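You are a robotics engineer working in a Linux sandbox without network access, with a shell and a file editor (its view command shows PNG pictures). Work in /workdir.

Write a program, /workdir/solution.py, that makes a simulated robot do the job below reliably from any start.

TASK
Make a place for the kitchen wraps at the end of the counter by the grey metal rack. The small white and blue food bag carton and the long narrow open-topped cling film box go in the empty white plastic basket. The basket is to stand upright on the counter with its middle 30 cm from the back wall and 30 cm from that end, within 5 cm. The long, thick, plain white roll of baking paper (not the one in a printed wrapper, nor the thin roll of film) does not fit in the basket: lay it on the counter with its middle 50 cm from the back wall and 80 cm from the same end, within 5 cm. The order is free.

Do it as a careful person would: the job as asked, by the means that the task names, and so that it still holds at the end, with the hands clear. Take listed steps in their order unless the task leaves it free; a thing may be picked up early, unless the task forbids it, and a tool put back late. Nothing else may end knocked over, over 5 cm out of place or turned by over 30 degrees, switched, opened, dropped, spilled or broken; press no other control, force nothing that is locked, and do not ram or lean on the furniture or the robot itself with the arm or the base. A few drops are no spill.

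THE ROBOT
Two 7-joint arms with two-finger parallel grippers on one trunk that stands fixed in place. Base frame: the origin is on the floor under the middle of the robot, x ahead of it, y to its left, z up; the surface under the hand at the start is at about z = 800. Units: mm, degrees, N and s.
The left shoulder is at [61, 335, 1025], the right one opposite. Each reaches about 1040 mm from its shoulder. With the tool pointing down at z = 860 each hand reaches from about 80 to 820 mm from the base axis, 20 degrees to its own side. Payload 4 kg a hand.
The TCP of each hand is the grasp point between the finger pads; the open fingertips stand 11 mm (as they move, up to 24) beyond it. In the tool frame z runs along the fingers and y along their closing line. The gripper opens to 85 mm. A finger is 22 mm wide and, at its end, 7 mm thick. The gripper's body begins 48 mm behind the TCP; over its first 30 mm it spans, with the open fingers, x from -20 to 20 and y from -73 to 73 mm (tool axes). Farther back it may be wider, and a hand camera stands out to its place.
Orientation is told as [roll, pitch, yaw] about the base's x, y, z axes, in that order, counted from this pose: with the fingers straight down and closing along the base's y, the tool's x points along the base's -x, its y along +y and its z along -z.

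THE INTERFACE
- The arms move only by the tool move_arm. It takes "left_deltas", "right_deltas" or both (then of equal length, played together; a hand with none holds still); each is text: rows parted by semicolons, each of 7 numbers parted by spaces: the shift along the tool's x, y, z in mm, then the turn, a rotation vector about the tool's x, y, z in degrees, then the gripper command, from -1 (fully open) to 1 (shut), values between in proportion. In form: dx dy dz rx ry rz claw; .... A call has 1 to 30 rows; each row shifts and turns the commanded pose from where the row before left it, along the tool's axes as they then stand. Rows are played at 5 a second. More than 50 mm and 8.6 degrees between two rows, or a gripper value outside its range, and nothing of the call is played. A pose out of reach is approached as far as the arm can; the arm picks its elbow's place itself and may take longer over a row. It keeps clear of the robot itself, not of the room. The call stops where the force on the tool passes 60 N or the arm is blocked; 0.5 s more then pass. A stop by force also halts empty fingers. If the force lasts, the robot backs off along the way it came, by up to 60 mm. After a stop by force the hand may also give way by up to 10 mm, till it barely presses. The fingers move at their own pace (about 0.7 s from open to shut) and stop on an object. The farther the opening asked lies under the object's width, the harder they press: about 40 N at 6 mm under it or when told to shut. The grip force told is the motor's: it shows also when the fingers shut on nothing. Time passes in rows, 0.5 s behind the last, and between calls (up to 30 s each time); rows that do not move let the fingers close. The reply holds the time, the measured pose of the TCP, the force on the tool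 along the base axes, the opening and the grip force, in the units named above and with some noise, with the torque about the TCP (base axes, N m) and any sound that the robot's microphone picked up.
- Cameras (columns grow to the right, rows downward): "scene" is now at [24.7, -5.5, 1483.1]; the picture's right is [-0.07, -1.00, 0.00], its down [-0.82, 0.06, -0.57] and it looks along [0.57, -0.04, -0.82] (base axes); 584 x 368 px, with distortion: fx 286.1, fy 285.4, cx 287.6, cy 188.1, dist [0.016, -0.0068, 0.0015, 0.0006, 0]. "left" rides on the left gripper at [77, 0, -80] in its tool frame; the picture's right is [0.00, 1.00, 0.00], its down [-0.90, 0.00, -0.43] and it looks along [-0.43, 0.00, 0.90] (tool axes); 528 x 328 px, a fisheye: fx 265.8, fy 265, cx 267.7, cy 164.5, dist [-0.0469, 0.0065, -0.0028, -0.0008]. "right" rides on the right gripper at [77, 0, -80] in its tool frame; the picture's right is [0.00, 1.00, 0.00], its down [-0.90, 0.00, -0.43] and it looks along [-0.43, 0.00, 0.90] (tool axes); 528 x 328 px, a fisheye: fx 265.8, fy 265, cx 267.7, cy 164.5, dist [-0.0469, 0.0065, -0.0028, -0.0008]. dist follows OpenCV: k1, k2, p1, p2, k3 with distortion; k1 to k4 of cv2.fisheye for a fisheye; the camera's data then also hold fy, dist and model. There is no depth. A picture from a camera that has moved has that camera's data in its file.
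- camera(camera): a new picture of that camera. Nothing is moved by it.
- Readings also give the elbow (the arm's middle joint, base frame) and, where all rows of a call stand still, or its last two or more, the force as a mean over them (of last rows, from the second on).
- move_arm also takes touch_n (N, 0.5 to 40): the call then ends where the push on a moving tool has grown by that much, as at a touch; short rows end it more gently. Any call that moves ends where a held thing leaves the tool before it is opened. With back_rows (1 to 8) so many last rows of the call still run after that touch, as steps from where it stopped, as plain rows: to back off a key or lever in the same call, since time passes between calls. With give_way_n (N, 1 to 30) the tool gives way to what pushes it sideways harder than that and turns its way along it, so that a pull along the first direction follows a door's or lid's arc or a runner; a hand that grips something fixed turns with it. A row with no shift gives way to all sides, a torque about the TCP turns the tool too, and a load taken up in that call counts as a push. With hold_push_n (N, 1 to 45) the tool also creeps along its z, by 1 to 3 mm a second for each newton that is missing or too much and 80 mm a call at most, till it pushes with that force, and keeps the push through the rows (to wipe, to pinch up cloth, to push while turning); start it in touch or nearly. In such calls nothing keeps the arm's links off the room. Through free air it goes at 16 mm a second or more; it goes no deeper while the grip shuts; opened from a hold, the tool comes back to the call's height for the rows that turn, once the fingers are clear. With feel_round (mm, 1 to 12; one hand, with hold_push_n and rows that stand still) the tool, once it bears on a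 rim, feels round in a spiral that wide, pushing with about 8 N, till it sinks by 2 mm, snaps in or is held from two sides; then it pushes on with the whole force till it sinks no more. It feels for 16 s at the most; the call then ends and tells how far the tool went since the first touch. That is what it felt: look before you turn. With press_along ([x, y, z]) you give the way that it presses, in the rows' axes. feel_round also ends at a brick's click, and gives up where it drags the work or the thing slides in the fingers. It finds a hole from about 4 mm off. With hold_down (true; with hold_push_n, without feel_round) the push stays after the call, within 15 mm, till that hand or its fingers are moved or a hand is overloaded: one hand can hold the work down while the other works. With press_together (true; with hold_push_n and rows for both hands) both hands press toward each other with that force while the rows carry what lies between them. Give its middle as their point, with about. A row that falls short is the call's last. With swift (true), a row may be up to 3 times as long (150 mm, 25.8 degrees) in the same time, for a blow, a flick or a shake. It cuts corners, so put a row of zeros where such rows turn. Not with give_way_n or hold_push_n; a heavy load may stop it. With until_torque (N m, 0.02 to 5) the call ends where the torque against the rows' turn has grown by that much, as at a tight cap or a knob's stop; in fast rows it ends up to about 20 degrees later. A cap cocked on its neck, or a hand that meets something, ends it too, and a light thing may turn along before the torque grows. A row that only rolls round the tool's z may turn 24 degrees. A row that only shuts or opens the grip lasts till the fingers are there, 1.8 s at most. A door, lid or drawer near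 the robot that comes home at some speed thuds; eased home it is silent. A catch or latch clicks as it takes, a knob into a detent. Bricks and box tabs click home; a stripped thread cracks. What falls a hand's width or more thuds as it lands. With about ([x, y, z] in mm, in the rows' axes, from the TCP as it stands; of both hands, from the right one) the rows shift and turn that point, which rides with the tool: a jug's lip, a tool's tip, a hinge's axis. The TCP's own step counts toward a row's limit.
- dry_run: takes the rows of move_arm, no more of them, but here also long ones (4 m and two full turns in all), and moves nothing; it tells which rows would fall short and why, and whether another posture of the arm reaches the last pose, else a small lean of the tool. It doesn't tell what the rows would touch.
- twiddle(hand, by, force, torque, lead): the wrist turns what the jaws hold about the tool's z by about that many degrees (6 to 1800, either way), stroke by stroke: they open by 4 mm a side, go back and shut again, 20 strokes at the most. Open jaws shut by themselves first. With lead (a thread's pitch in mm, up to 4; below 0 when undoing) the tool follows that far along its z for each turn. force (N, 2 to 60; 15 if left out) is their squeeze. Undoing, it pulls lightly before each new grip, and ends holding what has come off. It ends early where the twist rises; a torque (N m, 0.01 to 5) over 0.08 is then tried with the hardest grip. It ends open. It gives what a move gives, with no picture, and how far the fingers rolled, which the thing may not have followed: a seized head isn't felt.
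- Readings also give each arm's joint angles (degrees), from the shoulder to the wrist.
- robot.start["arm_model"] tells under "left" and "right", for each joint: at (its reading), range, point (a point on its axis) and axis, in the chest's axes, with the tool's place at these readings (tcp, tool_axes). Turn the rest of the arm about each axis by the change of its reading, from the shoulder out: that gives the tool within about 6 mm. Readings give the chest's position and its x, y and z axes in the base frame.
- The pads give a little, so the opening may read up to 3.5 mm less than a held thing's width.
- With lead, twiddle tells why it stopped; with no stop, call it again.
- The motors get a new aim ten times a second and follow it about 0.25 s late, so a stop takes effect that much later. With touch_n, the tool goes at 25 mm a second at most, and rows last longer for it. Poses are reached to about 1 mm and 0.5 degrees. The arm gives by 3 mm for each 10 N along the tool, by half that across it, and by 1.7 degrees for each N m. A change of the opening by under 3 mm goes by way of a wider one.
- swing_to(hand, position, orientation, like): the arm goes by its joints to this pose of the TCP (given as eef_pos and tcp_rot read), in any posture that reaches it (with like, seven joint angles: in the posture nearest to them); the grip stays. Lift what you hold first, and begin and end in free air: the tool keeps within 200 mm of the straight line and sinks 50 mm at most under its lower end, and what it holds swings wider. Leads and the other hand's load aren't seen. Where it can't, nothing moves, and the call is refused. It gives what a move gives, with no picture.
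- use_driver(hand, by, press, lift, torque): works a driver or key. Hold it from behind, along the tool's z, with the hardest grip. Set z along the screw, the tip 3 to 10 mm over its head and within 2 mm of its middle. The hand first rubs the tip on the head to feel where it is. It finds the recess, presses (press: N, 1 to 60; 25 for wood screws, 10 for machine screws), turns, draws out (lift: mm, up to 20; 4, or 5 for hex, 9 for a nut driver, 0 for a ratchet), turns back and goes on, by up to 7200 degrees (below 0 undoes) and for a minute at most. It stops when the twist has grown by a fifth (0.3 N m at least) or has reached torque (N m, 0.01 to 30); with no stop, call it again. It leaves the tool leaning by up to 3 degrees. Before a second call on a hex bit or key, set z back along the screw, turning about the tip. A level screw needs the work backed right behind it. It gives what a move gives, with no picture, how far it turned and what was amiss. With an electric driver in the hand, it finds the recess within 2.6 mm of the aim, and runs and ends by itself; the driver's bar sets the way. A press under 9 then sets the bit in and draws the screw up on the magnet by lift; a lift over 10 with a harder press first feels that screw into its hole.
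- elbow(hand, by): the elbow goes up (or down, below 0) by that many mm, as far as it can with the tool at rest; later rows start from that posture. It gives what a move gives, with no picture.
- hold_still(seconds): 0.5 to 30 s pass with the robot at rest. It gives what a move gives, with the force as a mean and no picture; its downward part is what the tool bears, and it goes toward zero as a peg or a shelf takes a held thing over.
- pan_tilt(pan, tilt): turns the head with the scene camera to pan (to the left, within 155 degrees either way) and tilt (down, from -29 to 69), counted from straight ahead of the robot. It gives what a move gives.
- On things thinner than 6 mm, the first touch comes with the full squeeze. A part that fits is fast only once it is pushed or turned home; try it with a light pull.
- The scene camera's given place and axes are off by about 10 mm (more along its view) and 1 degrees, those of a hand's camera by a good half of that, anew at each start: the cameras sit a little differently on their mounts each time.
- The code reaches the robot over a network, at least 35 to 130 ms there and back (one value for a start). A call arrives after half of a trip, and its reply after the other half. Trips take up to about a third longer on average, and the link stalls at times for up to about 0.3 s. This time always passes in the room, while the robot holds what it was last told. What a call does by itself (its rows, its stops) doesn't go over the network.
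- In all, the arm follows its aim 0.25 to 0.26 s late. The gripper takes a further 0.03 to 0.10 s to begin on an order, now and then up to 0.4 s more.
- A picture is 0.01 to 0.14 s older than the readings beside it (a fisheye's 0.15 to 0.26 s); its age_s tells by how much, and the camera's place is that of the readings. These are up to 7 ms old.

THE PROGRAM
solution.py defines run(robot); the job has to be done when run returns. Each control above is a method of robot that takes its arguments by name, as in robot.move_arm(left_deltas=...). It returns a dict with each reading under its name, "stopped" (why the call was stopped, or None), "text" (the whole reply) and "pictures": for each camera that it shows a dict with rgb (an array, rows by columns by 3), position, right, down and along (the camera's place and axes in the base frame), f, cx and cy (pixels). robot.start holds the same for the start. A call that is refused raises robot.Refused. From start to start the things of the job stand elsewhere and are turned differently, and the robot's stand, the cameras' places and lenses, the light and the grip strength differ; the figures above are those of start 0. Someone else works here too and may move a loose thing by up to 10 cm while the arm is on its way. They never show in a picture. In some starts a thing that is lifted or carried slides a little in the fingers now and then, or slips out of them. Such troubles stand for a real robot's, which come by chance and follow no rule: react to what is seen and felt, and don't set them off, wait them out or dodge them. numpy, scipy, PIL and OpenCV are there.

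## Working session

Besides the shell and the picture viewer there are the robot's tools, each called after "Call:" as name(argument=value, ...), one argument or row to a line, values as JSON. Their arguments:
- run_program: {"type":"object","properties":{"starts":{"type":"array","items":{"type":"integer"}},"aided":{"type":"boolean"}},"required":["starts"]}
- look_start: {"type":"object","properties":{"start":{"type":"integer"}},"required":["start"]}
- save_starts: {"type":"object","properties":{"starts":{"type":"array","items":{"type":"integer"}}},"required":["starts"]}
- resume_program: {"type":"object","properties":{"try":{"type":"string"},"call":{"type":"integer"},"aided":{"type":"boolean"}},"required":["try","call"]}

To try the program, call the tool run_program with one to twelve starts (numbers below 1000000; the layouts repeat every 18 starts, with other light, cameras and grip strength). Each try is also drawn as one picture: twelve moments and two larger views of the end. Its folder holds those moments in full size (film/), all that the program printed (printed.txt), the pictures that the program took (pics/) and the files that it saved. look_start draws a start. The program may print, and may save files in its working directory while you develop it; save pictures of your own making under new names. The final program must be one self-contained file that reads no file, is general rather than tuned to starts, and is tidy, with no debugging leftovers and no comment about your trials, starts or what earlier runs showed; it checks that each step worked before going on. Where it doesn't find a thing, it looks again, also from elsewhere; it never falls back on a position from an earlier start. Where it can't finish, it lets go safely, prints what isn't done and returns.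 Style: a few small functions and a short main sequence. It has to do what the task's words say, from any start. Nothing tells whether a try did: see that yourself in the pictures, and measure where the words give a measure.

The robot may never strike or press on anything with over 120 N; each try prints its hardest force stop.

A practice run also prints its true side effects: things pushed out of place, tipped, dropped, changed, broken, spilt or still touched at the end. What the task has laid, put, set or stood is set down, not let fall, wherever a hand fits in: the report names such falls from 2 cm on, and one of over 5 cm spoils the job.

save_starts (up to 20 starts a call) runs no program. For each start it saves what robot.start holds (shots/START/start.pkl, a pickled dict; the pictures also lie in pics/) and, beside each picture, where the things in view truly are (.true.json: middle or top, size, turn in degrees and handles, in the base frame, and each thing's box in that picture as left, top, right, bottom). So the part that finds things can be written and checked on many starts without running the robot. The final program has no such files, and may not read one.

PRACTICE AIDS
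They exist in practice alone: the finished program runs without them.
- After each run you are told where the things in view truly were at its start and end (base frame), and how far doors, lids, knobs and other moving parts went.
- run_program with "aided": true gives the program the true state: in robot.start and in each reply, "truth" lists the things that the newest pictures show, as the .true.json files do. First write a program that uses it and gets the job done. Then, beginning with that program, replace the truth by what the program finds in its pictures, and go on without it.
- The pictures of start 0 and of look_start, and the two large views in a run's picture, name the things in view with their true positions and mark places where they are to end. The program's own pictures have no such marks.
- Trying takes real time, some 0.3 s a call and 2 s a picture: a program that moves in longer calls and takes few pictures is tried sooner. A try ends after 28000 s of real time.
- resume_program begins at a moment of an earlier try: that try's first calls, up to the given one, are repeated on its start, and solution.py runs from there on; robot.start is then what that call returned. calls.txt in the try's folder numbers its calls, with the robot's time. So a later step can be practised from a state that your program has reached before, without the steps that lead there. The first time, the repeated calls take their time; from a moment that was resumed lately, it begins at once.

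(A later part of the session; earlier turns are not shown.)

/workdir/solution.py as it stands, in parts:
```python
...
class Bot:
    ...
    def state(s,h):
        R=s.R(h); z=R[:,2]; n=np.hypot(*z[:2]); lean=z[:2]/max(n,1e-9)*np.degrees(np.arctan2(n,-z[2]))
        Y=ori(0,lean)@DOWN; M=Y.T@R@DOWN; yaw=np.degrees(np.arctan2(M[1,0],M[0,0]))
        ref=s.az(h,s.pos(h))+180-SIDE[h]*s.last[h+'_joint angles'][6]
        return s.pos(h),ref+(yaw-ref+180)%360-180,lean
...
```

View /workdir/dev/a.png

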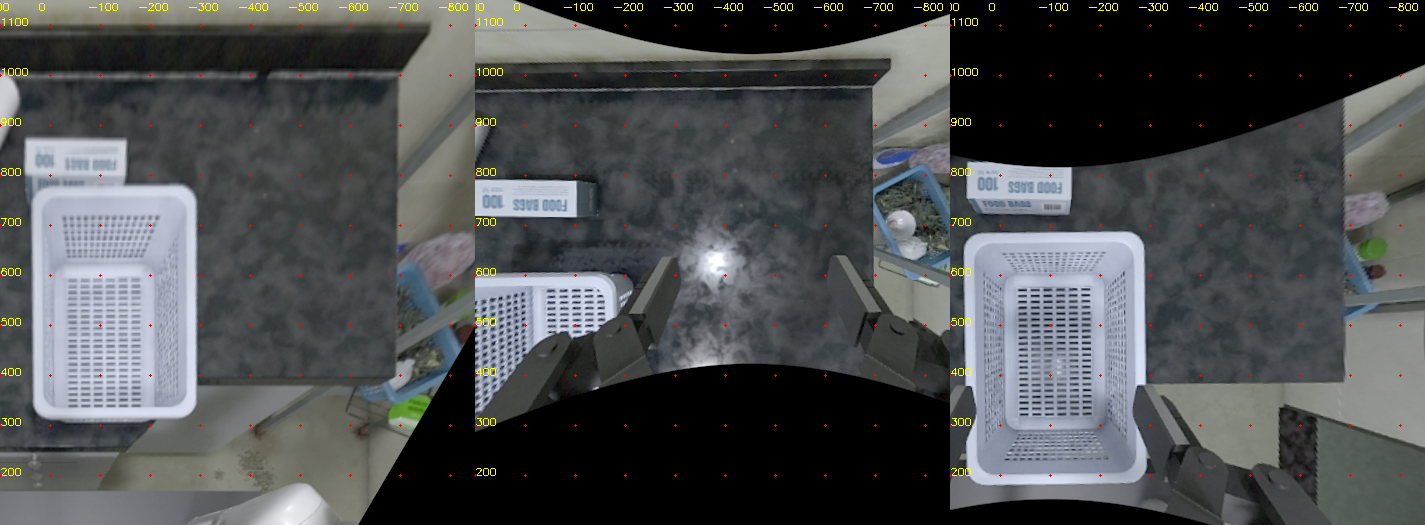

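```bash
cd /workdir; cat > dev/motion.py <<'E'
import itertools
from dataclasses import dataclass

import cv2
import numpy as np
from scipy.optimize import least_squares
from scipy.spatial.transform import Rotation

TOP = 800.0
SHOULDER = {"left": np.array([61.0, 332.0, 1025.0]), "right": np.array([61.0, -332.0, 1025.0])}
UPPER_ARM, FOREARM, HAND = 421.0, 314.0, 310.0
REACH = 718.0
OPEN = 85.0
UP = np.array([0.0, 0.0, 1.0])
PARK = {"left": (260.0, 600.0, 1150.0), "right": (260.0, -540.0, 1150.0)}


class Trouble(Exception):
    pass


def turn(axis, degrees):
    return Rotation.from_rotvec(np.multiply(axis, degrees), degrees=True).as_matrix()


def wrap(degrees, period=360.0):
    return (degrees + period / 2) % period - period / 2


def bearing(v):
    return np.degrees(np.arctan2(v[1], v[0]))


def tool_axes(heading, pitch=0.0, roll=0.0):
    return turn(UP, heading) @ turn((1, 0, 0), roll) @ turn((0, -1, 0), pitch) @ np.diag([1.0, -1.0, -1.0])


def heading_and_lean(axes):
    across = np.cross(-UP, axes[:, 2])
    lean = across / (np.linalg.norm(across) + 1e-9) * np.degrees(np.arccos(min(1.0, -axes[2, 2])))
    return bearing(turn(lean, -1) @ axes[:, 0]), lean


def strain(hand, point, axes):
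    arm = point - HAND * axes[:, 2] - SHOULDER[hand]
    span = np.linalg.norm(arm)
    if not 320 < span <= REACH:
        return np.inf
    side = np.cross(arm, UP) / np.hypot(*arm[:2])
    rise = np.degrees(np.arccos((UPPER_ARM**2 + span**2 - FOREARM**2) / (2 * UPPER_ARM * span)))
    fore = (arm - turn(side, rise) @ arm * UPPER_ARM / span) / FOREARM
    bend = np.degrees(np.arccos(fore @ axes[:, 2]))
    twist = bearing((axes[:, 2] @ np.cross(fore, side), axes[:, 2] @ side))
    spin = bearing(-fore @ axes)
    if not 12 < bend < 112 or abs(twist) > 110 or abs(wrap(spin + 180)) > 160:
        return np.inf
    return ((span - 530) / 200) ** 4 + ((bend - 65) / 50) ** 4 + (twist / 90) ** 2 + (wrap(spin + 180) / 150) ** 4


def lean_to_reach(hand, point, axes, pivot):
    out = pivot - SHOULDER[hand]
    step = turn(np.cross(out, UP) / np.hypot(*out[:2]), 1.0)
    for _ in range(50):
        if np.linalg.norm(point - HAND * axes[:, 2] - SHOULDER[hand]) <= REACH:
            break
        point, axes = pivot + step @ (point - pivot), step @ axes
    return point, axes


class Arms:
    def __init__(self, robot):
        self.robot, self.now = robot, dict(robot.start)
        self.width = {"left": OPEN, "right": OPEN}

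    def pose(self, hand):
        rot = Rotation.from_euler("xyz", self.now[hand + "_tcp_rot"], degrees=True).as_matrix()
        return np.array(self.now[hand + "_eef_pos"], float), rot @ np.diag([-1.0, 1.0, -1.0])

    def play(self, hand, rows, **options):
        claw = 1 - 2 * self.width[hand] / OPEN
        for first in range(0, len(rows), 30):
            text = ";".join(" ".join(f"{v:.3f}" for v in (*row, claw)) for row in rows[first:first + 30])
            self.now.update(self.robot.move_arm(**{hand + "_deltas": text}, **options))
            if self.now["stopped"]:
                return False
        return True

    def grip(self, hand, width):
        self.width[hand] = width
        self.play(hand, [np.zeros(6)])
        return self.now[hand + "_grasp_force"]

    def move(self, hand, point, axes, pace=1.0, **options):
        start, start_axes = self.pose(hand)
        (head0, lean0), (head1, lean1) = heading_and_lean(start_axes), heading_and_lean(axes)
        wrist = self.now[hand + "_joint angles"][6] * (1 if hand == "right" else -1)
        was, out = bearing(start - SHOULDER[hand]) + wrist, bearing(point - SHOULDER[hand])
        head0, head1 = was + wrap(head0 - was), out + wrap(head1 - out)
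        swing = np.hypot(head1 - head0, np.linalg.norm(lean1 - lean0))
        count = int(max(np.linalg.norm(point - start) / 48, swing / 7.5) / pace) + 2
        shares = np.r_[0.5, np.ones(count - 2), 0.5]
        rows, here, frame = [], start, start_axes
        for t in np.cumsum(shares) / shares.sum():
            there = start + t * (point - start)
            ahead = turn(lean0 + t * (lean1 - lean0), 1) @ tool_axes(head0 + t * (head1 - head0))
            rows.append([*(there - here) @ frame, *Rotation.from_matrix(frame.T @ ahead).as_rotvec(degrees=True)])
            here, frame = there, ahead
        return self.play(hand, rows, **options)
E
cat > dev/spy.py <<'E'
import pickle
NAMES={'cling film box':'C','food bag carton':'K','white basket':'B','unwrapped baking paper roll':'R'}
class Spy:
    """Development only: logs each call, with the true places when aided."""
    def __init__(s,robot):
        s._r=robot; s.start=robot.start; s.Refused=robot.Refused; s.T={}; s.n=0; s.pics=[]; s.state=dict(robot.start); s._note(robot.start)
        for c,p in robot.start.get('pictures',{}).items(): s.pics.append((0,c,p,dict(s.T),None))
    def _note(s,r):
        out=''
        for t in r.get('truth',[]):
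            if t['name'] in NAMES and 'centre' in t:
                k=NAMES[t['name']]; v=(*[int(x) for x in t['centre']],int(t['yaw']),int(t['tilt']))
                if s.T.get(k)!=v: out+=f' {k}{v}'
                s.T[k]=v
        return out
    def save(s): pickle.dump(s.pics,open('pics.pkl','wb'))
    def __getattr__(s,name):
        def call(**kw):
            r=getattr(s._r,name)(**kw); s.n+=1; s.state.update(r); out=s._note(r)
            h=kw.get('hand') or ('left' if 'left_deltas' in kw else 'right' if 'right_deltas' in kw else None)
            line=f"#{s.n} {s.state['time_s']} {name[:4]}"
            if h and h+'_eef_pos' in r:
                f=lambda k,d=0:' '.join(f'{v:.{d}f}' for v in r[h+'_'+k])
                line+=f" {h[0]} p[{f('eef_pos')}] r[{f('tcp_rot')}] q[{f('joint angles')}] F[{f('contact_force',1)}] T[{f('ft_torque',2)}] o{r[h+'_opening']} g{r[h+'_grasp_force']}"
            if name=='camera':
                line+=' '+kw['camera']; s.pics.append((s.n,kw['camera'],r['pictures'][kw['camera']],dict(s.T),None))
            extra=[l for l in r['text'].split('\n') if 'sound' in l or 'heard' in l or 'thud' in l]
            print(line+out,('STOP '+r['stopped'][:110]) if r['stopped'] else '',*extra)
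            return r
        return call
E
cat > dev/aided.py <<'E'
SIZE={'C':(312,48,48),'K':(184,64,53),'R':(360,51,51),'B':(385,275,115)}
GZ={'C':32,'K':36,'R':30}
def P(robot,k): v=robot.T[k]; return np.array([v[0],v[1],v[3]],float)
def at(pose,z): return np.array([pose[0],pose[1],TOP+z])
def look_pose(hand,target,heading,dist):
    axes=tool_axes(heading,25); point=target+UP*dist-axes@np.array([77,0,-80.])
    return lean_to_reach(hand,point,axes,target)
def plan(k,pose,goals):
    best=(np.inf,)
    for hand,flip,pitch,goal,flip2 in itertools.product(SHOULDER,(0,180),(0,10,20,30,40,50),goals,(0,180)):
        a,b=tool_axes(pose[2]+flip,pitch),tool_axes(goal[2]+flip2,pitch)
        c=strain(hand,at(pose,GZ[k]+25),a)+strain(hand,at(goal,GZ[k]),b)+strain(hand,at(goal,GZ[k]+120),b)+((pitch-20)/25)**2
        if c<best[0]: best=(c,hand,flip,pitch,goal,flip2)
    return best
def park(arms,hand):
    p=np.array(PARK[hand])
    if np.linalg.norm(arms.pose(hand)[0]-p)>20: arms.move(hand,p,tool_axes(0,0))
def carry(robot,arms,k,goal_of,lift):
    pose=P(robot,k); best=plan(k,pose,[goal_of()]); print('PLAN',k,best)
    if len(best)==1: return True
    _,hand,flip,pitch,goal,flip2=best
    park(arms,'left' if hand=='right' else 'right'); arms.width[hand]=OPEN
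    arms.move(hand,*look_pose(hand,at(pose,50),pose[2]+flip,320)); robot.camera(camera=hand)
    if np.abs(P(robot,k)-pose).max()>5: return False
    a=tool_axes(pose[2]+flip,pitch)
    arms.move(hand,*lean_to_reach(hand,at(pose,90),a,at(pose,40))); robot.camera(camera=hand)
    if np.abs(P(robot,k)-pose).max()>5: arms.move(hand,*lean_to_reach(hand,at(pose,200),a,at(pose,40))); return False
    arms.move(hand,at(pose,GZ[k]),a,touch_n=6); robot.camera(camera=hand); robot.camera(camera='scene')
    if k=='K':
        for w in (61,59.5,58,56.5,55):
            if arms.grip(hand,w)>6: break
    else: arms.grip(hand,SIZE[k][1]-7)
    held=lambda: arms.now[hand+'_grasp_force']>2
    b=tool_axes(goal[2]+flip2,pitch); high=GZ[k]+lift
    ok=held() and arms.move(hand,*lean_to_reach(hand,at(pose,high),a,at(pose,high)),pace=0.6) and held()
    if ok:
        robot.camera(camera='scene')
        ok=arms.move(hand,*lean_to_reach(hand,at(goal,high),b,at(goal,high)),pace=0.7) and held()
    if ok:
        robot.camera(camera=hand); robot.camera(camera='scene'); goal=goal_of(); b=tool_axes(goal[2]+flip2,pitch)
        arms.move(hand,at(goal,high-12),b); arms.move(hand,at(goal,GZ[k]-8),b,touch_n=3); ok=held()
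        arms.grip(hand,SIZE[k][1]+10)
        arms.move(hand,at(goal,GZ[k]+110),b)
    else:
        print('LOST'); robot.hold_still(seconds=1); robot.camera(camera=hand); robot.camera(camera='scene'); robot.hold_still(seconds=3)
    arms.width[hand]=OPEN
    arms.move(hand,*look_pose(hand,at(P(robot,k),50),goal[2]+flip2,380)); robot.camera(camera=hand)
    return ok
def slide(robot,arms,goal):
    hand='right'; park(arms,'left'); pose=P(robot,'B'); best=(np.inf,)
    arms.move(hand,*look_pose(hand,at(pose,115),wrap(pose[2],180),340)); robot.camera(camera=hand); pose=P(robot,'B')
    shift=np.r_[goal-pose[:2],0]
    for side,flip,pitch in itertools.product(range(4),(1,-1),(0,15,30)):
        n=turn(UP,pose[2]+90*side)[:,0]; p=at(pose,98)+n*(SIZE['B'][side%2]/2-13); a=tool_axes(pose[2]+90*side+90*flip,pitch,18*flip)
        c=strain(hand,p,a)+strain(hand,p-70*a[:,2],a)+strain(hand,p+shift,a)-n@shift/np.linalg.norm(shift)
        if c<best[0]: best=(c,p,a,side,flip,pitch)
    _,p,a,*rest=best; print('SLIDE',rest,a[:,2])
    arms.width[hand]=55; arms.move(hand,p-70*a[:,2],a); robot.camera(camera=hand); robot.camera(camera='scene')
    if np.abs(P(robot,'B')-pose).max()>5: return False
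    arms.move(hand,p,a,touch_n=6); arms.grip(hand,0)
    arms.move(hand,p+UP*3,a)
    arms.move(hand,p+UP*3+shift*[0.15,0.7,0],a,pace=0.4) and arms.move(hand,p+UP*3+shift,a,pace=0.4)
    q=arms.pose(hand)[0]; q[2]=p[2]; arms.move(hand,q,a); arms.grip(hand,55); arms.move(hand,q-80*a[:,2],a); arms.width[hand]=OPEN
    arms.move(hand,*look_pose(hand,at(P(robot,'B'),115),wrap(pose[2],180),340)); robot.camera(camera=hand)
    return np.linalg.norm(P(robot,'B')[:2]-goal)<20
def run(robot):
    robot=Spy(robot); arms=Arms(robot)
    e=[t for t in robot.start['truth'] if t['name']=='counter end'][0]['top']; wall,end=e[0]+320,e[1]-250; robot.T['W']=(wall,end)
    try:
        robot.pan_tilt(pan=0,tilt=52)
        arms.move('left',*look_pose('left',np.array([520,250,850.]),0,430)); robot.camera(camera='left')
        park(arms,'left')
        arms.move('right',*look_pose('right',np.array([560,-100,850.]),0,430)); robot.camera(camera='right')
        arms.move('right',*look_pose('right',np.array([780,-400,850.]),0,400)); robot.camera(camera='right')
        park(arms,'right'); robot.camera(camera='scene')
        def slot(off):
            def f():
                b=P(robot,'B'); n=turn(UP,b[2])[:2,1]; n=n*np.sign(n@[-0.7,0.7]); return np.r_[b[:2]+n*off,b[2]]
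            return f
        for k,off in (('C',38),('K',-35)):
            for _ in range(3):
                if carry(robot,arms,k,slot(off),140): break
        for _ in range(3):
            if slide(robot,arms,np.array([wall-300,end+300])): break
        for _ in range(3):
            if carry(robot,arms,'R',lambda:np.array([wall-500,end+800,0.]),35): break
        park(arms,'left'); park(arms,'right'); robot.camera(camera='scene')
    finally: robot.save()
    print('\n'*3+' '*1500+'END',robot.T)
E
cat dev/motion.py dev/spy.py dev/aided.py > solution.py
python3 - <<'E'
import sys; sys.path.insert(0,'.')
from solution import *
for h,p,a in [('right',[740,-47,960],tool_axes(0,25)),('right',[448,-380,880],tool_axes(90,40)),('left',[441,444,920],tool_axes(-71,0)),('left',[624,285,832],tool_axes(0,20))]:
    print(strain(h,np.array(p,float),a),heading_and_lean(a))
print(tool_axes(90,0,18)[:,2])
E
```

```text
0.175774055317628 (np.float64(0.0), array([  0.        , -24.99999994,   0.        ]))
1.0250857000662559 (np.float64(89.99999999999999), array([ 3.99999999e+01, -8.88178418e-15,  0.00000000e+00]))
0.14995334083317305 (np.float64(-71.00000000000001), array([ 0., -0.,  0.]))
0.6090849114803844 (np.float64(0.0), array([  0.        , -19.99999994,   0.        ]))
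[-3.09016994e-01  6.86155564e-17 -9.51056516e-01]
```

Call:
run_program(
  starts=[4,5,6,7],
  aided=true,
)

```text
start 4: the program ran to its end; ended at 143 s after 87 calls; force stops 0; side effects: none; picture: runs/006_start4/film.png
truly, at the start (base frame, mm): food bag carton middle [655.0, -42.0, 826.0], turned -12.0 degrees; white basket top [359.0, 50.0, 804.0], turned -90.0 degrees; cling film box middle [381.0, 515.0, 824.0], turned 26.0 degrees; white basket middle [359.0, 50.0, 857.0], turned -90.0 degrees; counter end top [680.0, -400.0, 800.0], turned -90.0 degrees; unwrapped baking paper roll middle [624.0, 285.0, 825.0], turned 0.0 degrees; black counter top [610.0, 490.0, 800.0], turned -90.0 degrees; dark tea box middle [678.0, -868.0, 905.0], turned -86.0 degrees
truly, at the end (base frame, mm): food bag carton middle [736.0, -349.0, 830.0], turned 90.0 degrees; white basket top [701.0, -347.0, 804.0], turned -90.0 degrees; cling film box middle [662.0, -348.0, 832.0], turned -90.0 degrees; white basket middle [701.0, -347.0, 857.0], turned -90.0 degrees; counter end top [680.0, -400.0, 800.0], turned -90.0 degrees; unwrapped baking paper roll middle [500.0, 150.0, 825.0], turned 0.0 degrees; black counter top [610.0, 490.0, 800.0], turned -90.0 degrees; large folded baking paper sheet middle [447.0, 800.0, 800.0], its own corners [[368.0, 620.0, 800.0], [368.0, 620.0, 800.0], [367.0, 980.0, 800.0], [367.0, 980.0, 800.0]], 52% lying open
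truly, parts that move: kitchen scale tare button slides from 0 (shut) to 2 (open) mm: -0 at the start, -0 to -0 on the way, -0 at the end; carton flap turns from 0 (shut) to 170 (open) degrees: 0 at the start, 0 to 0 on the way, 0 at the end; kettle switch turns from 0 (shut) to 14 (open) degrees: 0 at the start, 0 to 0 on the way, 0 at the end; right wide cupboard door turns from 0 (shut) to 108 (open) degrees: 0 at the start, 0 to 0 on the way, 0 at the end; second drawer slides from 0 (shut) to 595 (open) mm: 0 at the start, 0 to 0 on the way, 0 at the end; third drawer slides from 0 (shut) to 595 (open) mm: 0 at the start, 0 to 0 on the way, 0 at the end
4] T[-0.03 -0.01 0.03] o50.7 g20.5 R(501, 150, 848, 0, 0) 
#81 135.2 move l p[500 150 830] r[-0 10 -180] q[31 33 9 108 -1 30 -24] F[1.1 -0.6 -2.8] T[0.01 0.01 0.01] o50.7 g20.2 R(501, 150, 826, 0, 0) STOP stopped in row 2 (left hand): the force on the tool changed by as much as was asked; the commanded pose now li
#82 136.1 move l p[500 150 830] r[-0 10 -180] q[31 33 8 108 -1 30 -24] F[0.8 0.1 -0.6] T[-0.01 0.00 -0.02] o61.0 g0.1 R(500, 150, 825, 0, 0) 
#83 137.6 move l p[500 150 940] r[0 10 180] q[31 22 9 100 0 48 -23] F[0.4 -1.1 -0.4] T[-0.04 0.01 0.00] o61.0 g0.1 
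#84 139.3 move l p[463 151 1124] r[-0 25 -180] q[41 2 8 96 15 62 -38] F[-0.4 -0.7 0.2] T[0.01 0.01 -0.02] o85.2 g0.0 
#85 139.3 came left 
#86 142.6 move l p[262 599 1151] r[0 0 180] q[18 6 80 86 -6 93 62] F[-0.3 0.0 0.1] T[0.00 -0.03 0.00] o85.2 g0.0 
#87 142.6 came scene 



                                                                                                                                                                                                                                                                                                                                                                                                                                                                                                                                                                                                                                                                                                                                                                                                                                                                                                                                                                                                                                                                                                                                                                                                                                                                                                                                                                                                                                                                                                                                                            END {'K': (736, -349, 830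, 90, 0), 'C': (662, -348, 832, -90, 0), 'B': (701, -347, 857, -90, 0), 'R': (500, 150, 825, 0, 0), 'W': (1000.0, -650.0)}

start 5: the program ran to its end; ended at 131 s after 87 calls; force stops 0; side effects: none; picture: runs/006_start5/film.png
truly, at the start (base frame, mm): food bag carton middle [739.0, -175.0, 826.0], turned 87.0 degrees; white basket top [453.0, -43.0, 804.0], turned 82.0 degrees; cling film box middle [485.0, 335.0, 824.0], turned -177.0 degrees; white basket middle [453.0, -43.0, 857.0], turned 82.0 degrees; counter end top [730.0, -450.0, 800.0], turned -90.0 degrees; unwrapped baking paper roll middle [808.0, 134.0, 825.0], turned -35.0 degrees; black counter top [660.0, 440.0, 800.0], turned -90.0 degrees; carton flap middle [744.0, -82.0, 824.0], turned to 0.0 degrees (shut 0.0, open 170.0)
truly, at the end (base frame, mm): food bag carton middle [786.0, -403.0, 830.0], turned 82.0 degrees; white basket top [750.0, -397.0, 804.0], turned 82.0 degrees; cling film box middle [714.0, -392.0, 832.0], turned 82.0 degrees; white basket middle [750.0, -397.0, 857.0], turned 82.0 degrees; counter end top [730.0, -450.0, 800.0], turned -90.0 degrees; unwrapped baking paper roll middle [551.0, 100.0, 825.0], turned 0.0 degrees; black counter top [660.0, 440.0, 800.0], turned -90.0 degrees
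truly, parts that move: carton flap turns from 0 (shut) to 170 (open) degrees: 0 at the start, 0 to 0 on the way, 0 at the end; kitchen scale tare button slides from 0 (shut) to 2 (open) mm: -0 at the start, -0 to -0 on the way, -0 at the end; top drawer slides from 0 (shut) to 595 (open) mm: 0 at the start, 0 to 0 on the way, 0 at the end; kettle switch turns from 0 (shut) to 14 (open) degrees: 0 at the start, 0 to 0 on the way, 0 at the end; second drawer slides from 0 (shut) to 595 (open) mm: 0 at the start, 0 to 0 on the way, 0 at the end; right wide cupboard door turns from 0 (shut) to 108 (open) degrees: 0 at the start, 0 to 0 on the way, 0 at the end; third drawer slides from 0 (shut) to 595 (open) mm: 0 at the start, 0 to 0 on the way, 0 at the end
-0.02 -0.03 0.00] o51.1 g30.8 R(550, 98, 847, 0, 0) 
#81 123.0 move l p[550 100 830] r[0 20 180] q[19 38 -17 104 46 29 -70] F[0.0 0.4 -2.3] T[0.00 -0.05 0.03] o51.1 g30.7 R(550, 100, 826, 0, 0) STOP stopped in row 2 (left hand): the force on the tool changed by as much as was asked; the commanded pose now li
#82 123.9 move l p[550 99 831] r[0 20 180] q[20 38 -17 104 46 29 -70] F[-0.1 -0.5 -0.5] T[0.02 0.00 -0.01] o61.1 g0.0 R(551, 100, 825, 0, 0) 
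#83 125.4 move l p[551 101 940] r[0 20 180] q[13 29 -26 96 34 45 -56] F[0.7 -0.8 -0.3] T[0.00 -0.02 -0.01] o61.1 g0.0 
#84 127.7 move l p[515 101 1123] r[0 25 -180] q[11 14 -32 84 26 66 -48] F[-0.4 0.0 0.7] T[-0.02 -0.02 0.04] o85.2 g0.1 
#85 127.7 came left 
#86 131.3 move l p[258 600 1151] r[0 -0 -180] q[-36 3 19 85 -1 93 55] F[-0.2 0.5 0.4] T[-0.05 0.00 0.02] o85.2 g0.0 
#87 131.3 came scene 



                                                                                                                                                                                                                                                                                                                                                                                                                                                                                                                                                                                                                                                                                                                                                                                                                                                                                                                                                                                                                                                                                                                                                                                                                                                                                                                                                                                                                                                                                                                                                            END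 {'K': (786, -403, 830, 82, 0), 'C': (714, -392, 832, 82, 0), 'B': (750, -397, 857, 82, 0), 'R': (551, 100, 825, 0, 0), 'W': (1050.0, -700.0)}

start 6: the program ran to its end; ended at 159 s after 111 calls; force stops 0; side effects: none; picture: runs/006_start6/film.png
truly, at the start (base frame, mm): food bag carton middle [761.0, 96.0, 826.0], turned 91.0 degrees; white basket top [449.0, -22.0, 804.0], turned 84.0 degrees; cling film box middle [295.0, 442.0, 824.0], turned 38.0 degrees; white basket middle [449.0, -22.0, 857.0], turned 84.0 degrees; counter end top [630.0, -450.0, 800.0], turned -90.0 degrees; unwrapped baking paper roll middle [605.0, 235.0, 825.0], turned 0.0 degrees; black counter top [560.0, 440.0, 800.0], turned -90.0 degrees; kitchen scale tare button middle [617.0, 340.0, 819.0], slid to -0.0 (shut 0.0, open 2.0)
truly, at the end (base frame, mm): food bag carton middle [685.0, -404.0, 830.0], turned 84.0 degrees; white basket top [650.0, -401.0, 804.0], turned 85.0 degrees; cling film box middle [295.0, 442.0, 824.0], turned 38.0 degrees; white basket middle [650.0, -401.0, 857.0], turned 85.0 degrees; counter end top [630.0, -450.0, 800.0], turned -90.0 degrees; unwrapped baking paper roll middle [451.0, 100.0, 825.0], turned 0.0 degrees; black counter top [560.0, 440.0, 800.0], turned -90.0 degrees; large folded baking paper sheet middle [397.0, 750.0, 800.0], its own corners [[318.0, 570.0, 800.0], [318.0, 570.0, 800.0], [317.0, 930.0, 800.0], [317.0, 930.0, 800.0]], 52% lying open
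truly, parts that move: kitchen scale tare button slides from 0 (shut) to 2 (open) mm: -0 at the start, -0 to -0 on the way, -0 at the end; carton flap turns from 0 (shut) to 170 (open) degrees: 0 at the start, 0 to 0 on the way, 0 at the end; second drawer slides from 0 (shut) to 595 (open) mm: 0 at the start, 0 to 0 on the way, 0 at the end; third drawer slides from 0 (shut) to 595 (open) mm: 0 at the start, 0 to 0 on the way, 0 at the end
-0.03 0.00 -0.01] o50.8 g20.5 R(451, 99, 848, 0, 0) 
#105 151.0 move l p[450 100 831] r[0 10 -180] q[32 31 -3 112 14 30 -46] F[0.0 -0.4 -2.1] T[-0.01 0.23 0.02] o50.8 g20.0 R(451, 100, 826, 0, 0) STOP stopped in row 2 (left hand): the force on the tool changed by as much as was asked; the commanded pose now li
#106 151.9 move l p[451 100 831] r[0 10 -180] q[32 31 -3 112 14 30 -46] F[0.1 0.1 -0.6] T[-0.02 -0.01 -0.02] o61.0 g0.1 R(451, 100, 825, 0, 0) 
#107 153.5 move l p[449 99 939] r[0 10 -180] q[30 20 -5 104 10 48 -42] F[-0.6 0.6 0.2] T[0.00 -0.02 0.01] o61.3 g0.1 
#108 155.1 move l p[415 100 1126] r[0 25 180] q[38 2 -7 95 19 66 -50] F[-0.6 -0.7 0.2] T[0.01 0.02 0.05] o85.5 g0.0 
#109 155.1 came left 
#110 158.4 move l p[259 599 1150] r[0 0 -180] q[18 4 79 86 -4 93 60] F[-0.2 -0.2 0.2] T[0.02 0.01 -0.06] o85.5 g0.1 
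#111 158.4 came scene 



                                                                                                                                                                                                                                                                                                                                                                                                                                                                                                                                                                                                                                                                                                                                                                                                                                                                                                                                                                                                                                                                                                                                                                                                                                                                                                                                                                                                                                                                                                                                                            END {'K': (685, -404, 830, 84, 0), 'C': (295, 442, 824, 38, 0), 'B': (650, -401, 857, 85, 0), 'R': (451, 100, 825, 0, 0), 'W': (950.0, -700.0)}

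start 7: the program ran to its end; ended at 139 s after 85 calls; force stops 0; side effects: none; picture: runs/006_start7/film.png
truly, at the start (base frame, mm): food bag carton middle [727.0, -163.0, 826.0], turned 119.0 degrees; white basket top [400.0, -72.0, 804.0], turned -90.0 degrees; cling film box middle [503.0, 376.0, 824.0], turned 114.0 degrees; white basket middle [400.0, -72.0, 857.0], turned -90.0 degrees; counter end top [630.0, -450.0, 800.0], turned -90.0 degrees; unwrapped baking paper roll middle [729.0, 50.0, 825.0], turned 21.0 degrees; black counter top [560.0, 440.0, 800.0], turned -90.0 degrees; carton flap middle [682.0, -82.0, 824.0], turned to 0.0 degrees (shut 0.0, open 170.0)
truly, at the end (base frame, mm): food bag carton middle [686.0, -400.0, 830.0], turned -90.0 degrees; white basket top [651.0, -400.0, 804.0], turned -90.0 degrees; cling film box middle [613.0, -400.0, 832.0], turned 90.0 degrees; white basket middle [651.0, -400.0, 857.0], turned -90.0 degrees; counter end top [630.0, -450.0, 800.0], turned -90.0 degrees; unwrapped baking paper roll middle [452.0, 99.0, 825.0], turned 0.0 degrees; black counter top [560.0, 440.0, 800.0], turned -90.0 degrees; large folded baking paper sheet middle [397.0, 750.0, 800.0], its own corners [[318.0, 570.0, 800.0], [318.0, 570.0, 800.0], [317.0, 930.0, 800.0], [317.0, 930.0, 800.0]], 52% lying open
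truly, parts that move: carton flap turns from 0 (shut) to 170 (open) degrees: 0 at the start, 0 to 0 on the way, 0 at the end; kitchen scale tare button slides from 0 (shut) to 2 (open) mm: -0 at the start, -0 to -0 on the way, -0 at the end; kettle switch turns from 0 (shut) to 14 (open) degrees: 0 at the start, 0 to 0 on the way, 0 at the end; kettle lid turns from 0 (shut) to 82 (open) degrees: -0 at the start, -0 to -0 on the way, -0 at the end; second drawer slides from 0 (shut) to 595 (open) mm: 0 at the start, 0 to 0 on the way, 0 at the end; rear dust tab turns from 0 (shut) to 150 (open) degrees: 0 at the start, 0 to 0 on the way, 0 at the end; third drawer slides from 0 (shut) to 595 (open) mm: 0 at the start, 0 to 0 on the way, 0 at the end
 -2.1] T[0.01 -0.02 0.00] o50.7 g42.2 R(451, 100, 848, 0, 0) 
#79 129.8 move r p[451 99 830] r[0 20 180] q[81 48 43 92 -24 38 -36] F[0.0 -0.3 -1.4] T[0.02 0.15 0.02] o50.7 g41.7 R(452, 99, 826, 0, 0) STOP stopped in row 2 (right hand): the force on the tool changed by as much as was asked; the commanded pose now l
#80 130.8 move r p[451 100 830] r[0 20 180] q[81 48 43 91 -24 38 -36] F[0.3 -0.1 -0.1] T[0.00 -0.01 0.02] o61.1 g0.2 R(452, 99, 825, 0, 0) 
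#81 132.3 move r p[450 100 940] r[0 20 -179] q[83 40 47 84 -17 53 -38] F[-0.2 0.6 0.3] T[0.01 0.03 0.00] o61.1 g0.0 
#82 134.6 move r p[416 99 1124] r[-0 25 180] q[93 30 56 69 -7 75 -45] F[0.2 -0.1 0.2] T[0.00 0.04 0.00] o85.4 g0.0 
#83 134.6 came right 
#84 139.0 move r p[259 -539 1153] r[0 0 180] q[77 -47 49 92 39 118 -18] F[0.1 -1.0 0.0] T[0.02 0.02 0.00] o85.4 g0.1 
#85 139.0 came scene 



                                                                                                                                                                                                                                                                                                                                                                                                                                                                                                                                                                                                                                                                                                                                                                                                                                                                                                                                                                                                                                                                                                                                                                                                                                                                                                                                                                                                                                                                                                                                                            END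 {'K': (686, -400, 830, -90, 0), 'C': (613, -400, 832, 90, 0), 'B': (651, -400, 857, -90, 0), 'R': (452, 99, 825, 0, 0), 'W': (950.0, -700.0)}
```

```bash
cd /workdir; sed -E 's/ q\[[^]]*\]//' runs/006_start4/printed.txt | grep -v ' came \(left\|right\|scene\) $' | cut -c1-210 | head -70
```

```text
#1 1.1 pan_ 
#2 6.9 move l p[484 251 1175] r[0 25 -180] F[0.4 0.9 -0.1] T[-0.03 0.00 0.00] o84.9 g0.1 
#4 9.7 move l p[261 600 1151] r[0 0 180] F[0.7 -0.5 0.5] T[-0.01 -0.01 0.01] o84.9 g0.0 
#5 15.5 move r p[524 -99 1175] r[0 25 180] F[0.5 0.0 0.1] T[-0.01 -0.02 -0.01] o85.2 g0.1 
#7 17.9 move r p[744 -400 1146] r[-0 25 180] F[0.0 -0.7 0.2] T[0.05 -0.02 0.01] o85.2 g0.0 
#9 21.1 move r p[260 -540 1148] r[0 0 -180] F[-0.2 -0.3 0.5] T[-0.03 -0.02 0.01] o85.2 g0.1 
PLAN C (np.float64(1.2418220550639751), 'left', 0, 0, array([321.,  50., -90.]), 0)
#11 23.1 move l p[348 500 1064] r[-0 25 -154] F[0.1 -0.9 0.5] T[0.03 -0.01 0.04] o84.9 g0.1 
#13 24.7 move l p[381 514 890] r[0 -0 -154] F[0.9 -0.6 0.7] T[0.01 -0.01 0.05] o84.9 g0.1 
#15 27.6 move l p[380 515 832] r[-0 0 -154] F[-0.2 -0.5 -0.3] T[-0.01 0.03 -0.01] o84.9 g0.0 
#18 28.9 move l p[380 515 832] r[-0 0 -154] F[-0.5 -0.1 2.9] T[-0.09 0.07 -0.02] o47.8 g20.4 
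#19 30.7 move l p[381 516 973] r[-0 0 -154] F[-0.3 0.4 -3.3] T[0.01 0.01 -0.02] o47.8 g20.4 C(381, 516, 964, 26, 0) 
#21 36.1 move l p[320 49 971] r[0 0 90] F[0.5 -0.1 -1.7] T[-0.01 0.01 -0.01] o47.8 g20.0 C(320, 48, 960, -90, 0) 
#24 37.2 move l p[321 51 960] r[-0 0 90] F[-0.7 -0.4 -1.8] T[0.01 -0.02 -0.01] o47.8 g20.9 C(321, 50, 949, -90, 0) 
#25 42.9 move l p[320 51 843] r[0 -0 90] F[-0.7 -0.5 -2.6] T[0.11 -0.03 0.04] o47.8 g21.0 C(320, 50, 832, -90, 0) STOP stopped in row 4 (left hand): the force on the tool changed by as much as was asked; the co
#26 44.0 move l p[321 50 843] r[0 -0 90] F[-0.2 0.2 0.0] T[-0.02 -0.02 0.02] o58.5 g0.1 C(320, 50, 832, -90, 1) 
#27 45.4 move l p[320 50 943] r[-0 0 90] F[0.1 0.9 0.1] T[0.02 -0.01 0.02] o58.9 g0.0 
#28 46.9 move l p[322 86 1124] r[-0 25 90] F[0.2 -0.1 0.2] T[-0.01 0.03 0.02] o85.3 g0.0 
PLAN K (np.float64(0.3963403612327916), 'right', 0, 10, array([394.,  50., -90.]), 180)
#30 50.4 move l p[259 599 1149] r[0 -0 -180] F[0.6 0.5 0.6] T[0.01 0.04 0.00] o85.3 g0.0 
#31 53.9 move r p[620 -34 1065] r[0 25 168] F[0.0 -0.1 0.2] T[-0.01 0.01 -0.01] o85.2 g0.1 
#33 55.5 move r p[655 -42 891] r[-0 10 168] F[-1.3 0.4 0.5] T[-0.04 -0.06 -0.02] o85.2 g0.0 
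#35 58.3 move r p[655 -42 835] r[0 10 168] F[-0.6 0.3 0.2] T[-0.05 0.04 0.00] o85.2 g0.0 
#38 60.1 move r p[655 -42 835] r[0 10 168] F[-0.7 -0.3 -0.5] T[0.01 -0.02 0.02] o63.2 g5.1 K(655, -42, 827, -12, 0) 
#39 61.1 move r p[655 -42 836] r[0 10 168] F[-0.2 -0.3 0.5] T[-0.02 0.01 0.02] o62.9 g9.1 
#40 63.6 move r p[655 -43 975] r[0 10 168] F[0.2 -0.5 -0.8] T[0.03 -0.03 0.03] o62.9 g9.1 K(655, -43, 966, -12, 0) 
#42 69.2 move r p[395 50 977] r[-0 10 -90] F[0.9 -0.4 -0.8] T[-0.04 -0.01 -0.02] o62.9 g9.0 K(395, 50, 968, 90, 1) 
#45 70.2 move r p[394 50 964] r[0 10 -90] F[-0.6 0.3 -0.7] T[-0.02 0.02 0.02] o62.9 g9.7 K(394, 50, 955, 90, 0) 
#46 76.2 move r p[392 49 839] r[-0 10 -90] F[-0.2 0.8 0.7] T[0.05 -0.03 0.08] o62.9 g9.2 K(392, 49, 831, 90, 0) STOP stopped in row 4 (right hand): the force on the tool changed by as much as was asked; the com
#47 77.1 move r p[394 48 839] r[-0 10 -90] F[1.4 0.0 0.5] T[0.03 -0.05 0.02] o74.0 g0.1 K(392, 48, 830, 90, 0) C(319, 50, 832, -90, 1) B(358, 50, 857, -90, 0) 
#48 78.5 move r p[394 51 945] r[-0 10 -90] F[0.8 -0.2 0.1] T[0.00 -0.02 0.00] o74.4 g0.1 C(318, 50, 832, -90, 1) 
#49 80.0 move r p[392 12 1125] r[0 25 -90] F[0.2 -1.0 0.1] T[0.02 -0.02 -0.03] o85.4 g0.0 
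#51 85.9 move r p[349 65 1151] r[2 17 106] F[-0.3 0.0 1.0] T[0.02 0.01 0.00] o85.4 g0.1 
SLIDE [3, -1, 0] [ 3.09016994e-01 -6.86155564e-17 -9.51056516e-01]
#53 91.4 move r p[212 50 963] r[18 -0 -90] F[0.1 0.1 0.0] T[0.01 -0.03 0.00] o55.2 g0.1 
#56 94.8 move r p[234 50 898] r[18 0 -90] F[0.2 0.1 -0.2] T[0.00 0.01 0.00] o55.2 g0.2 
#57 95.9 move r p[234 50 898] r[18 0 -90] F[-1.2 1.3 0.1] T[0.04 -0.12 0.00] o18.3 g17.1 K(393, 48, 831, 90, 0) C(320, 50, 832, -90, 0) B(359, 50, 858, -90, 0) 
#58 96.9 move r p[233 49 902] r[18 0 -90] F[0.4 -0.1 -3.2] T[-0.02 -0.07 0.02] o18.3 g16.7 K(391, 48, 832, 90, 1) C(317, 50, 835, -90, 1) B(357, 50, 859, -90, 1) 
#59 101.6 move r p[285 -229 902] r[18 -0 -90] F[-0.4 0.8 -2.2] T[-0.09 -0.10 0.11] o19.2 g15.0 K(442, -230, 832, 90, 1) C(369, -228, 835, -90, 1) B(408, -228, 860, -90, 1) 
#60 105.7 move r p[577 -348 898] r[18 0 -90] F[-0.4 -0.5 -2.3] T[-0.11 -0.14 0.01] o18.3 g15.7 K(736, -349, 831, 90, 0) C(662, -347, 833, -90, 1) B(701, -347, 858, -90, 0) 
#61 106.7 move r p[576 -347 898] r[18 0 -90] F[0.7 -0.1 -2.5] T[0.20 -0.15 0.00] o18.3 g16.5 K(735, -349, 831, 90, 0) C(662, -347, 832, -90, 0) 
#62 107.8 move r p[576 -348 898] r[18 -0 -90] F[0.1 -0.6 0.1] T[0.00 -0.02 -0.03] o55.0 g0.0 K(736, -349, 830, 90, 0) C(662, -348, 832, -90, 0) B(701, -347, 857, -90, 0) 
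#63 109.0 move r p[552 -348 974] r[18 0 -90] F[-0.3 0.4 -0.3] T[0.04 -0.01 -0.02] o55.0 g0.0 
#64 115.0 move r p[669 -310 1148] r[-9 25 86] F[-0.2 1.3 -0.5] T[-0.02 0.02 0.00] o84.9 g0.1 
PLAN R (np.float64(0.5026030506510191), 'left', 0, 10, array([500., 150.,   0.]), 0)
#66 118.7 move r p[259 -540 1149] r[-0 0 180] F[-0.6 -0.3 1.3] T[-0.06 -0.03 -0.02] o84.9 g0.0 
#67 122.2 move l p[588 286 1066] r[0 25 -180] F[0.4 -0.5 0.4] T[-0.02 0.01 -0.01] o85.3 g0.1 
#69 123.9 move l p[624 285 889] r[-0 10 180] F[0.5 0.0 0.4] T[0.01 -0.01 0.00] o85.3 g0.1 
#71 127.7 move l p[624 284 830] r[0 10 -180] F[-0.2 0.2 -0.1] T[0.00 -0.02 -0.02] o85.3 g0.1 
#74 129.1 move l p[624 284 830] r[0 10 -180] F[-1.0 0.4 0.9] T[-0.04 0.06 -0.01] o50.7 g20.5 R(624, 284, 825, 0, 0) 
#75 130.3 move l p[624 285 864] r[0 10 -180] F[-0.3 -0.2 -3.3] T[-0.03 0.03 -0.02] o50.7 g20.6 R(624, 285, 860, 0, 0) 
#76 130.3 came scene R(623, 285, 860, 0, 0) 
#77 132.3 move l p[499 150 865] r[-0 10 180] F[-0.4 0.1 -3.2] T[-0.04 0.02 0.00] o50.7 g21.5 R(499, 150, 860, 0, 0) 
#80 133.3 move l p[501 150 853] r[-0 10 -180] F[0.1 -0.9 -2.4] T[-0.03 -0.01 0.03] o50.7 g20.5 R(501, 150, 848, 0, 0) 
#81 135.2 move l p[500 150 830] r[-0 10 -180] F[1.1 -0.6 -2.8] T[0.01 0.01 0.01] o50.7 g20.2 R(501, 150, 826, 0, 0) STOP stopped in row 2 (left hand): the force on the tool changed by as much as was asked; the 
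#82 136.1 move l p[500 150 830] r[-0 10 -180] F[0.8 0.1 -0.6] T[-0.01 0.00 -0.02] o61.0 g0.1 R(500, 150, 825, 0, 0) 
#83 137.6 move l p[500 150 940] r[0 10 180] F[0.4 -1.1 -0.4] T[-0.04 0.01 0.00] o61.0 g0.1 
#84 139.3 move l p[463 151 1124] r[-0 25 -180] F[-0.4 -0.7 0.2] T[0.01 0.01 -0.02] o85.2 g0.0 
#86 142.6 move l p[262 599 1151] r[0 0 180] F[-0.3 0.0 0.1] T[0.00 -0.03 0.00] o85.2 g0.0 



                                                                                                                                                                                                                  
```

```bash
cd /workdir; grep -v ' came \(left\|right\|scene\) $' runs/006_start6/printed.txt | cut -c1-260 | sed -n 7,22p; grep -h "PLAN\|SLIDE\|LOST" runs/006_start[57]/printed.txt; grep -h "^#6[0-9]\|^#7[0-3]" runs/006_start7/printed.txt | grep move | cut -c1-100; ls runs/006_start6
```

```text
PLAN C (np.float64(2.877680389341383), 'right', 0, 30, array([411.20816798, -18.0279184 ,  84.        ]), 0)
#11 28.8 move r p[260 405 1063] r[-3 28 -143] q[75 55 -32 27 47 82 -51] F[-0.5 0.6 0.2] T[0.02 -0.03 -0.03] o85.2 g0.0 
#13 30.9 move r p[279 425 972] r[-2 29 -143] q[72 59 -32 35 51 71 -57] F[1.1 -0.6 0.4] T[-0.01 0.01 -0.02] o85.2 g0.1 
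#15 31.7 move r p[280 426 971] r[-2 29 -143] q[72 60 -32 36 51 71 -57] F[0.5 -0.1 -0.8] T[0.00 0.00 0.01] o85.2 g0.1 
#18 33.0 move r p[279 426 971] r[-2 29 -143] q[72 60 -32 36 51 71 -57] F[-0.5 -0.7 -0.2] T[0.01 0.00 -0.02] o41.7 g0.1 
LOST
#19 34.5 hold 
#22 38.2 hold 
#23 40.4 move r p[286 389 1122] r[1 29 -96] q[59 51 -50 30 39 78 2] F[-0.4 0.1 0.3] T[0.00 0.02 0.03] o85.4 g0.0 
PLAN C (np.float64(2.877680389341383), 'right', 0, 30, array([411.20816798, -18.0279184 ,  84.        ]), 0)
#25 42.7 move r p[262 405 1061] r[-2 28 -143] q[75 56 -34 26 49 83 -51] F[0.4 -0.2 0.0] T[0.00 -0.01 0.03] o85.4 g0.0 
#27 44.0 move r p[274 420 997] r[-2 29 -143] q[73 58 -32 33 50 75 -55] F[-0.7 -1.2 0.0] T[-0.04 0.02 0.00] o85.4 g0.1 
#29 44.9 move r p[274 420 998] r[-2 29 -143] q[73 58 -32 33 50 75 -55] F[0.0 0.3 -0.6] T[-0.01 -0.02 -0.01] o85.4 g0.0 
#32 46.2 move r p[274 420 998] r[-2 29 -143] q[73 58 -32 33 50 75 -55] F[0.1 0.5 0.6] T[-0.02 -0.01 -0.03] o41.0 g0.1 
LOST
#33 47.8 hold 
PLAN C (np.float64(0.7381954855252258), 'left', 180, 0, array([415.36981339, -37.71142216,  82.        ]), 180)
PLAN K (np.float64(0.8935435203886365), 'right', 0, 10, array([487.65938241, -47.87105853,  82.        ]), 0)
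SLIDE [1, -1, 0] [ 0.30600966 -0.04300685 -0.95105652]
PLAN R (np.float64(1.0134476266076207), 'left', 0, 20, array([550., 100.,   0.]), 0)
PLAN C (np.float64(0.5336652635498014), 'left', 180, 10, array([362., -72., -90.]), 0)
PLAN K (np.float64(0.9612113803962127), 'right', 180, 10, array([435., -73., -90.]), 180)
SLIDE [0, 1, 0] [ 0.          0.30901699 -0.95105652]
PLAN R (np.float64(0.6100911623956443), 'right', 0, 20, array([450., 100.,   0.]), 0)
#60 103.5 move r p[650 -579 897] r[-18 -0 180] q[-31 62 -3 34 -13 94 30] F[0.1 -1.1 -1.4] T[-0.13 0.
#61 104.7 move r p[650 -579 898] r[-18 -0 180] q[-31 62 -3 33 -13 94 30] F[0.0 0.8 -0.8] T[0.01 -0.0
#62 107.9 move r p[649 -603 973] r[-18 0 -180] q[-32 69 24 3 -40 117 26] F[-0.3 -0.2 0.1] T[0.00 -0.
#63 111.5 move r p[648 -364 1152] r[-1 25 90] q[21 48 56 26 -15 110 -77] F[0.4 -0.5 0.2] T[0.01 -0.0
#65 115.7 move r p[695 37 1064] r[0 25 -159] q[43 45 31 44 -21 70 -1] F[-0.1 -0.6 0.3] T[0.00 0.02 -
#67 118.1 move r p[729 50 890] r[-0 20 -159] q[40 59 28 46 -25 59 2] F[0.0 0.2 -0.2] T[-0.01 0.00 0.
#69 121.1 move r p[728 50 829] r[-0 20 -159] q[40 62 27 49 -26 53 2] F[0.3 -0.4 -0.6] T[0.00 0.01 0.
#72 122.9 move r p[728 51 830] r[-0 20 -159] q[40 62 27 49 -26 53 2] F[-0.2 -0.9 2.1] T[0.01 -0.06 -
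#73 124.0 move r p[728 49 865] r[-0 20 -159] q[40 60 27 47 -25 57 1] F[-0.1 0.0 -3.8] T[0.02 -0.03 0
calls.txt
film
film.png
pics
pics.pkl
printed.txt
solution.py
```

```bash
cd /workdir; python3 - <<'E'
s=open('dev/motion.py').read()
s=s.replace("""    if not 12 < bend < 112 or abs(twist) > 110 or abs(wrap(spin + 180)) > 160:
        return np.inf
    return (""","""    across = max(0.0, -np.sign(SHOULDER[hand][1]) * arm[1] - 0.5 * arm[0])
    if not 12 < bend < 112 or abs(twist) > 110 or abs(wrap(spin + 180)) > 160 or across > 400:
        return np.inf
    return (across / 250) ** 2 + (""").replace("not 320 < span","not 270 < span")
open('dev/motion.py','w').write(s)
s=open('dev/spy.py').read()
s=s.replace("import pickle\n","import pickle, builtins\n_LOG=[]\ndef print(*a): _LOG.append(' '.join(map(str,a)))\n")
s=s.replace("def save(s): pickle.dump(s.pics,open('pics.pkl','wb'))","def save(s): pickle.dump(s.pics,open('pics.pkl','wb')); open('log.txt','w').write('\\n'.join(_LOG)+'\\n')")
open('dev/spy.py','w').write(s)
s=open('dev/aided.py').read()
s=s.replace("""print('\\n'*3+' '*1500+'END',robot.T)""","builtins.print([l for l in _LOG if l.startswith(('LOST','MOVED','REF'))])")
s=s.replace("""arms.move(hand,p,tool_axes(0,0))
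""","""
        try: arms.now.update(arms.robot.swing_to(hand=hand,position=list(p),orientation=[0,0,180],like=[-50,5,0,83,0,92,50]))
        except arms.robot.Refused as e: print('REFUSED',e); arms.move(hand,p,tool_axes(0,0))
""")
s=s.replace(".max()>5: return False",".max()>5: print('MOVED'); return False").replace(".max()>5: arms.move",".max()>5: print('MOVED low'); arms.move")
open('dev/aided.py','w').write(s)
E
cat dev/motion.py dev/spy.py dev/aided.py > solution.py; python3 -c "import solution"
```

```text
(no output)
```

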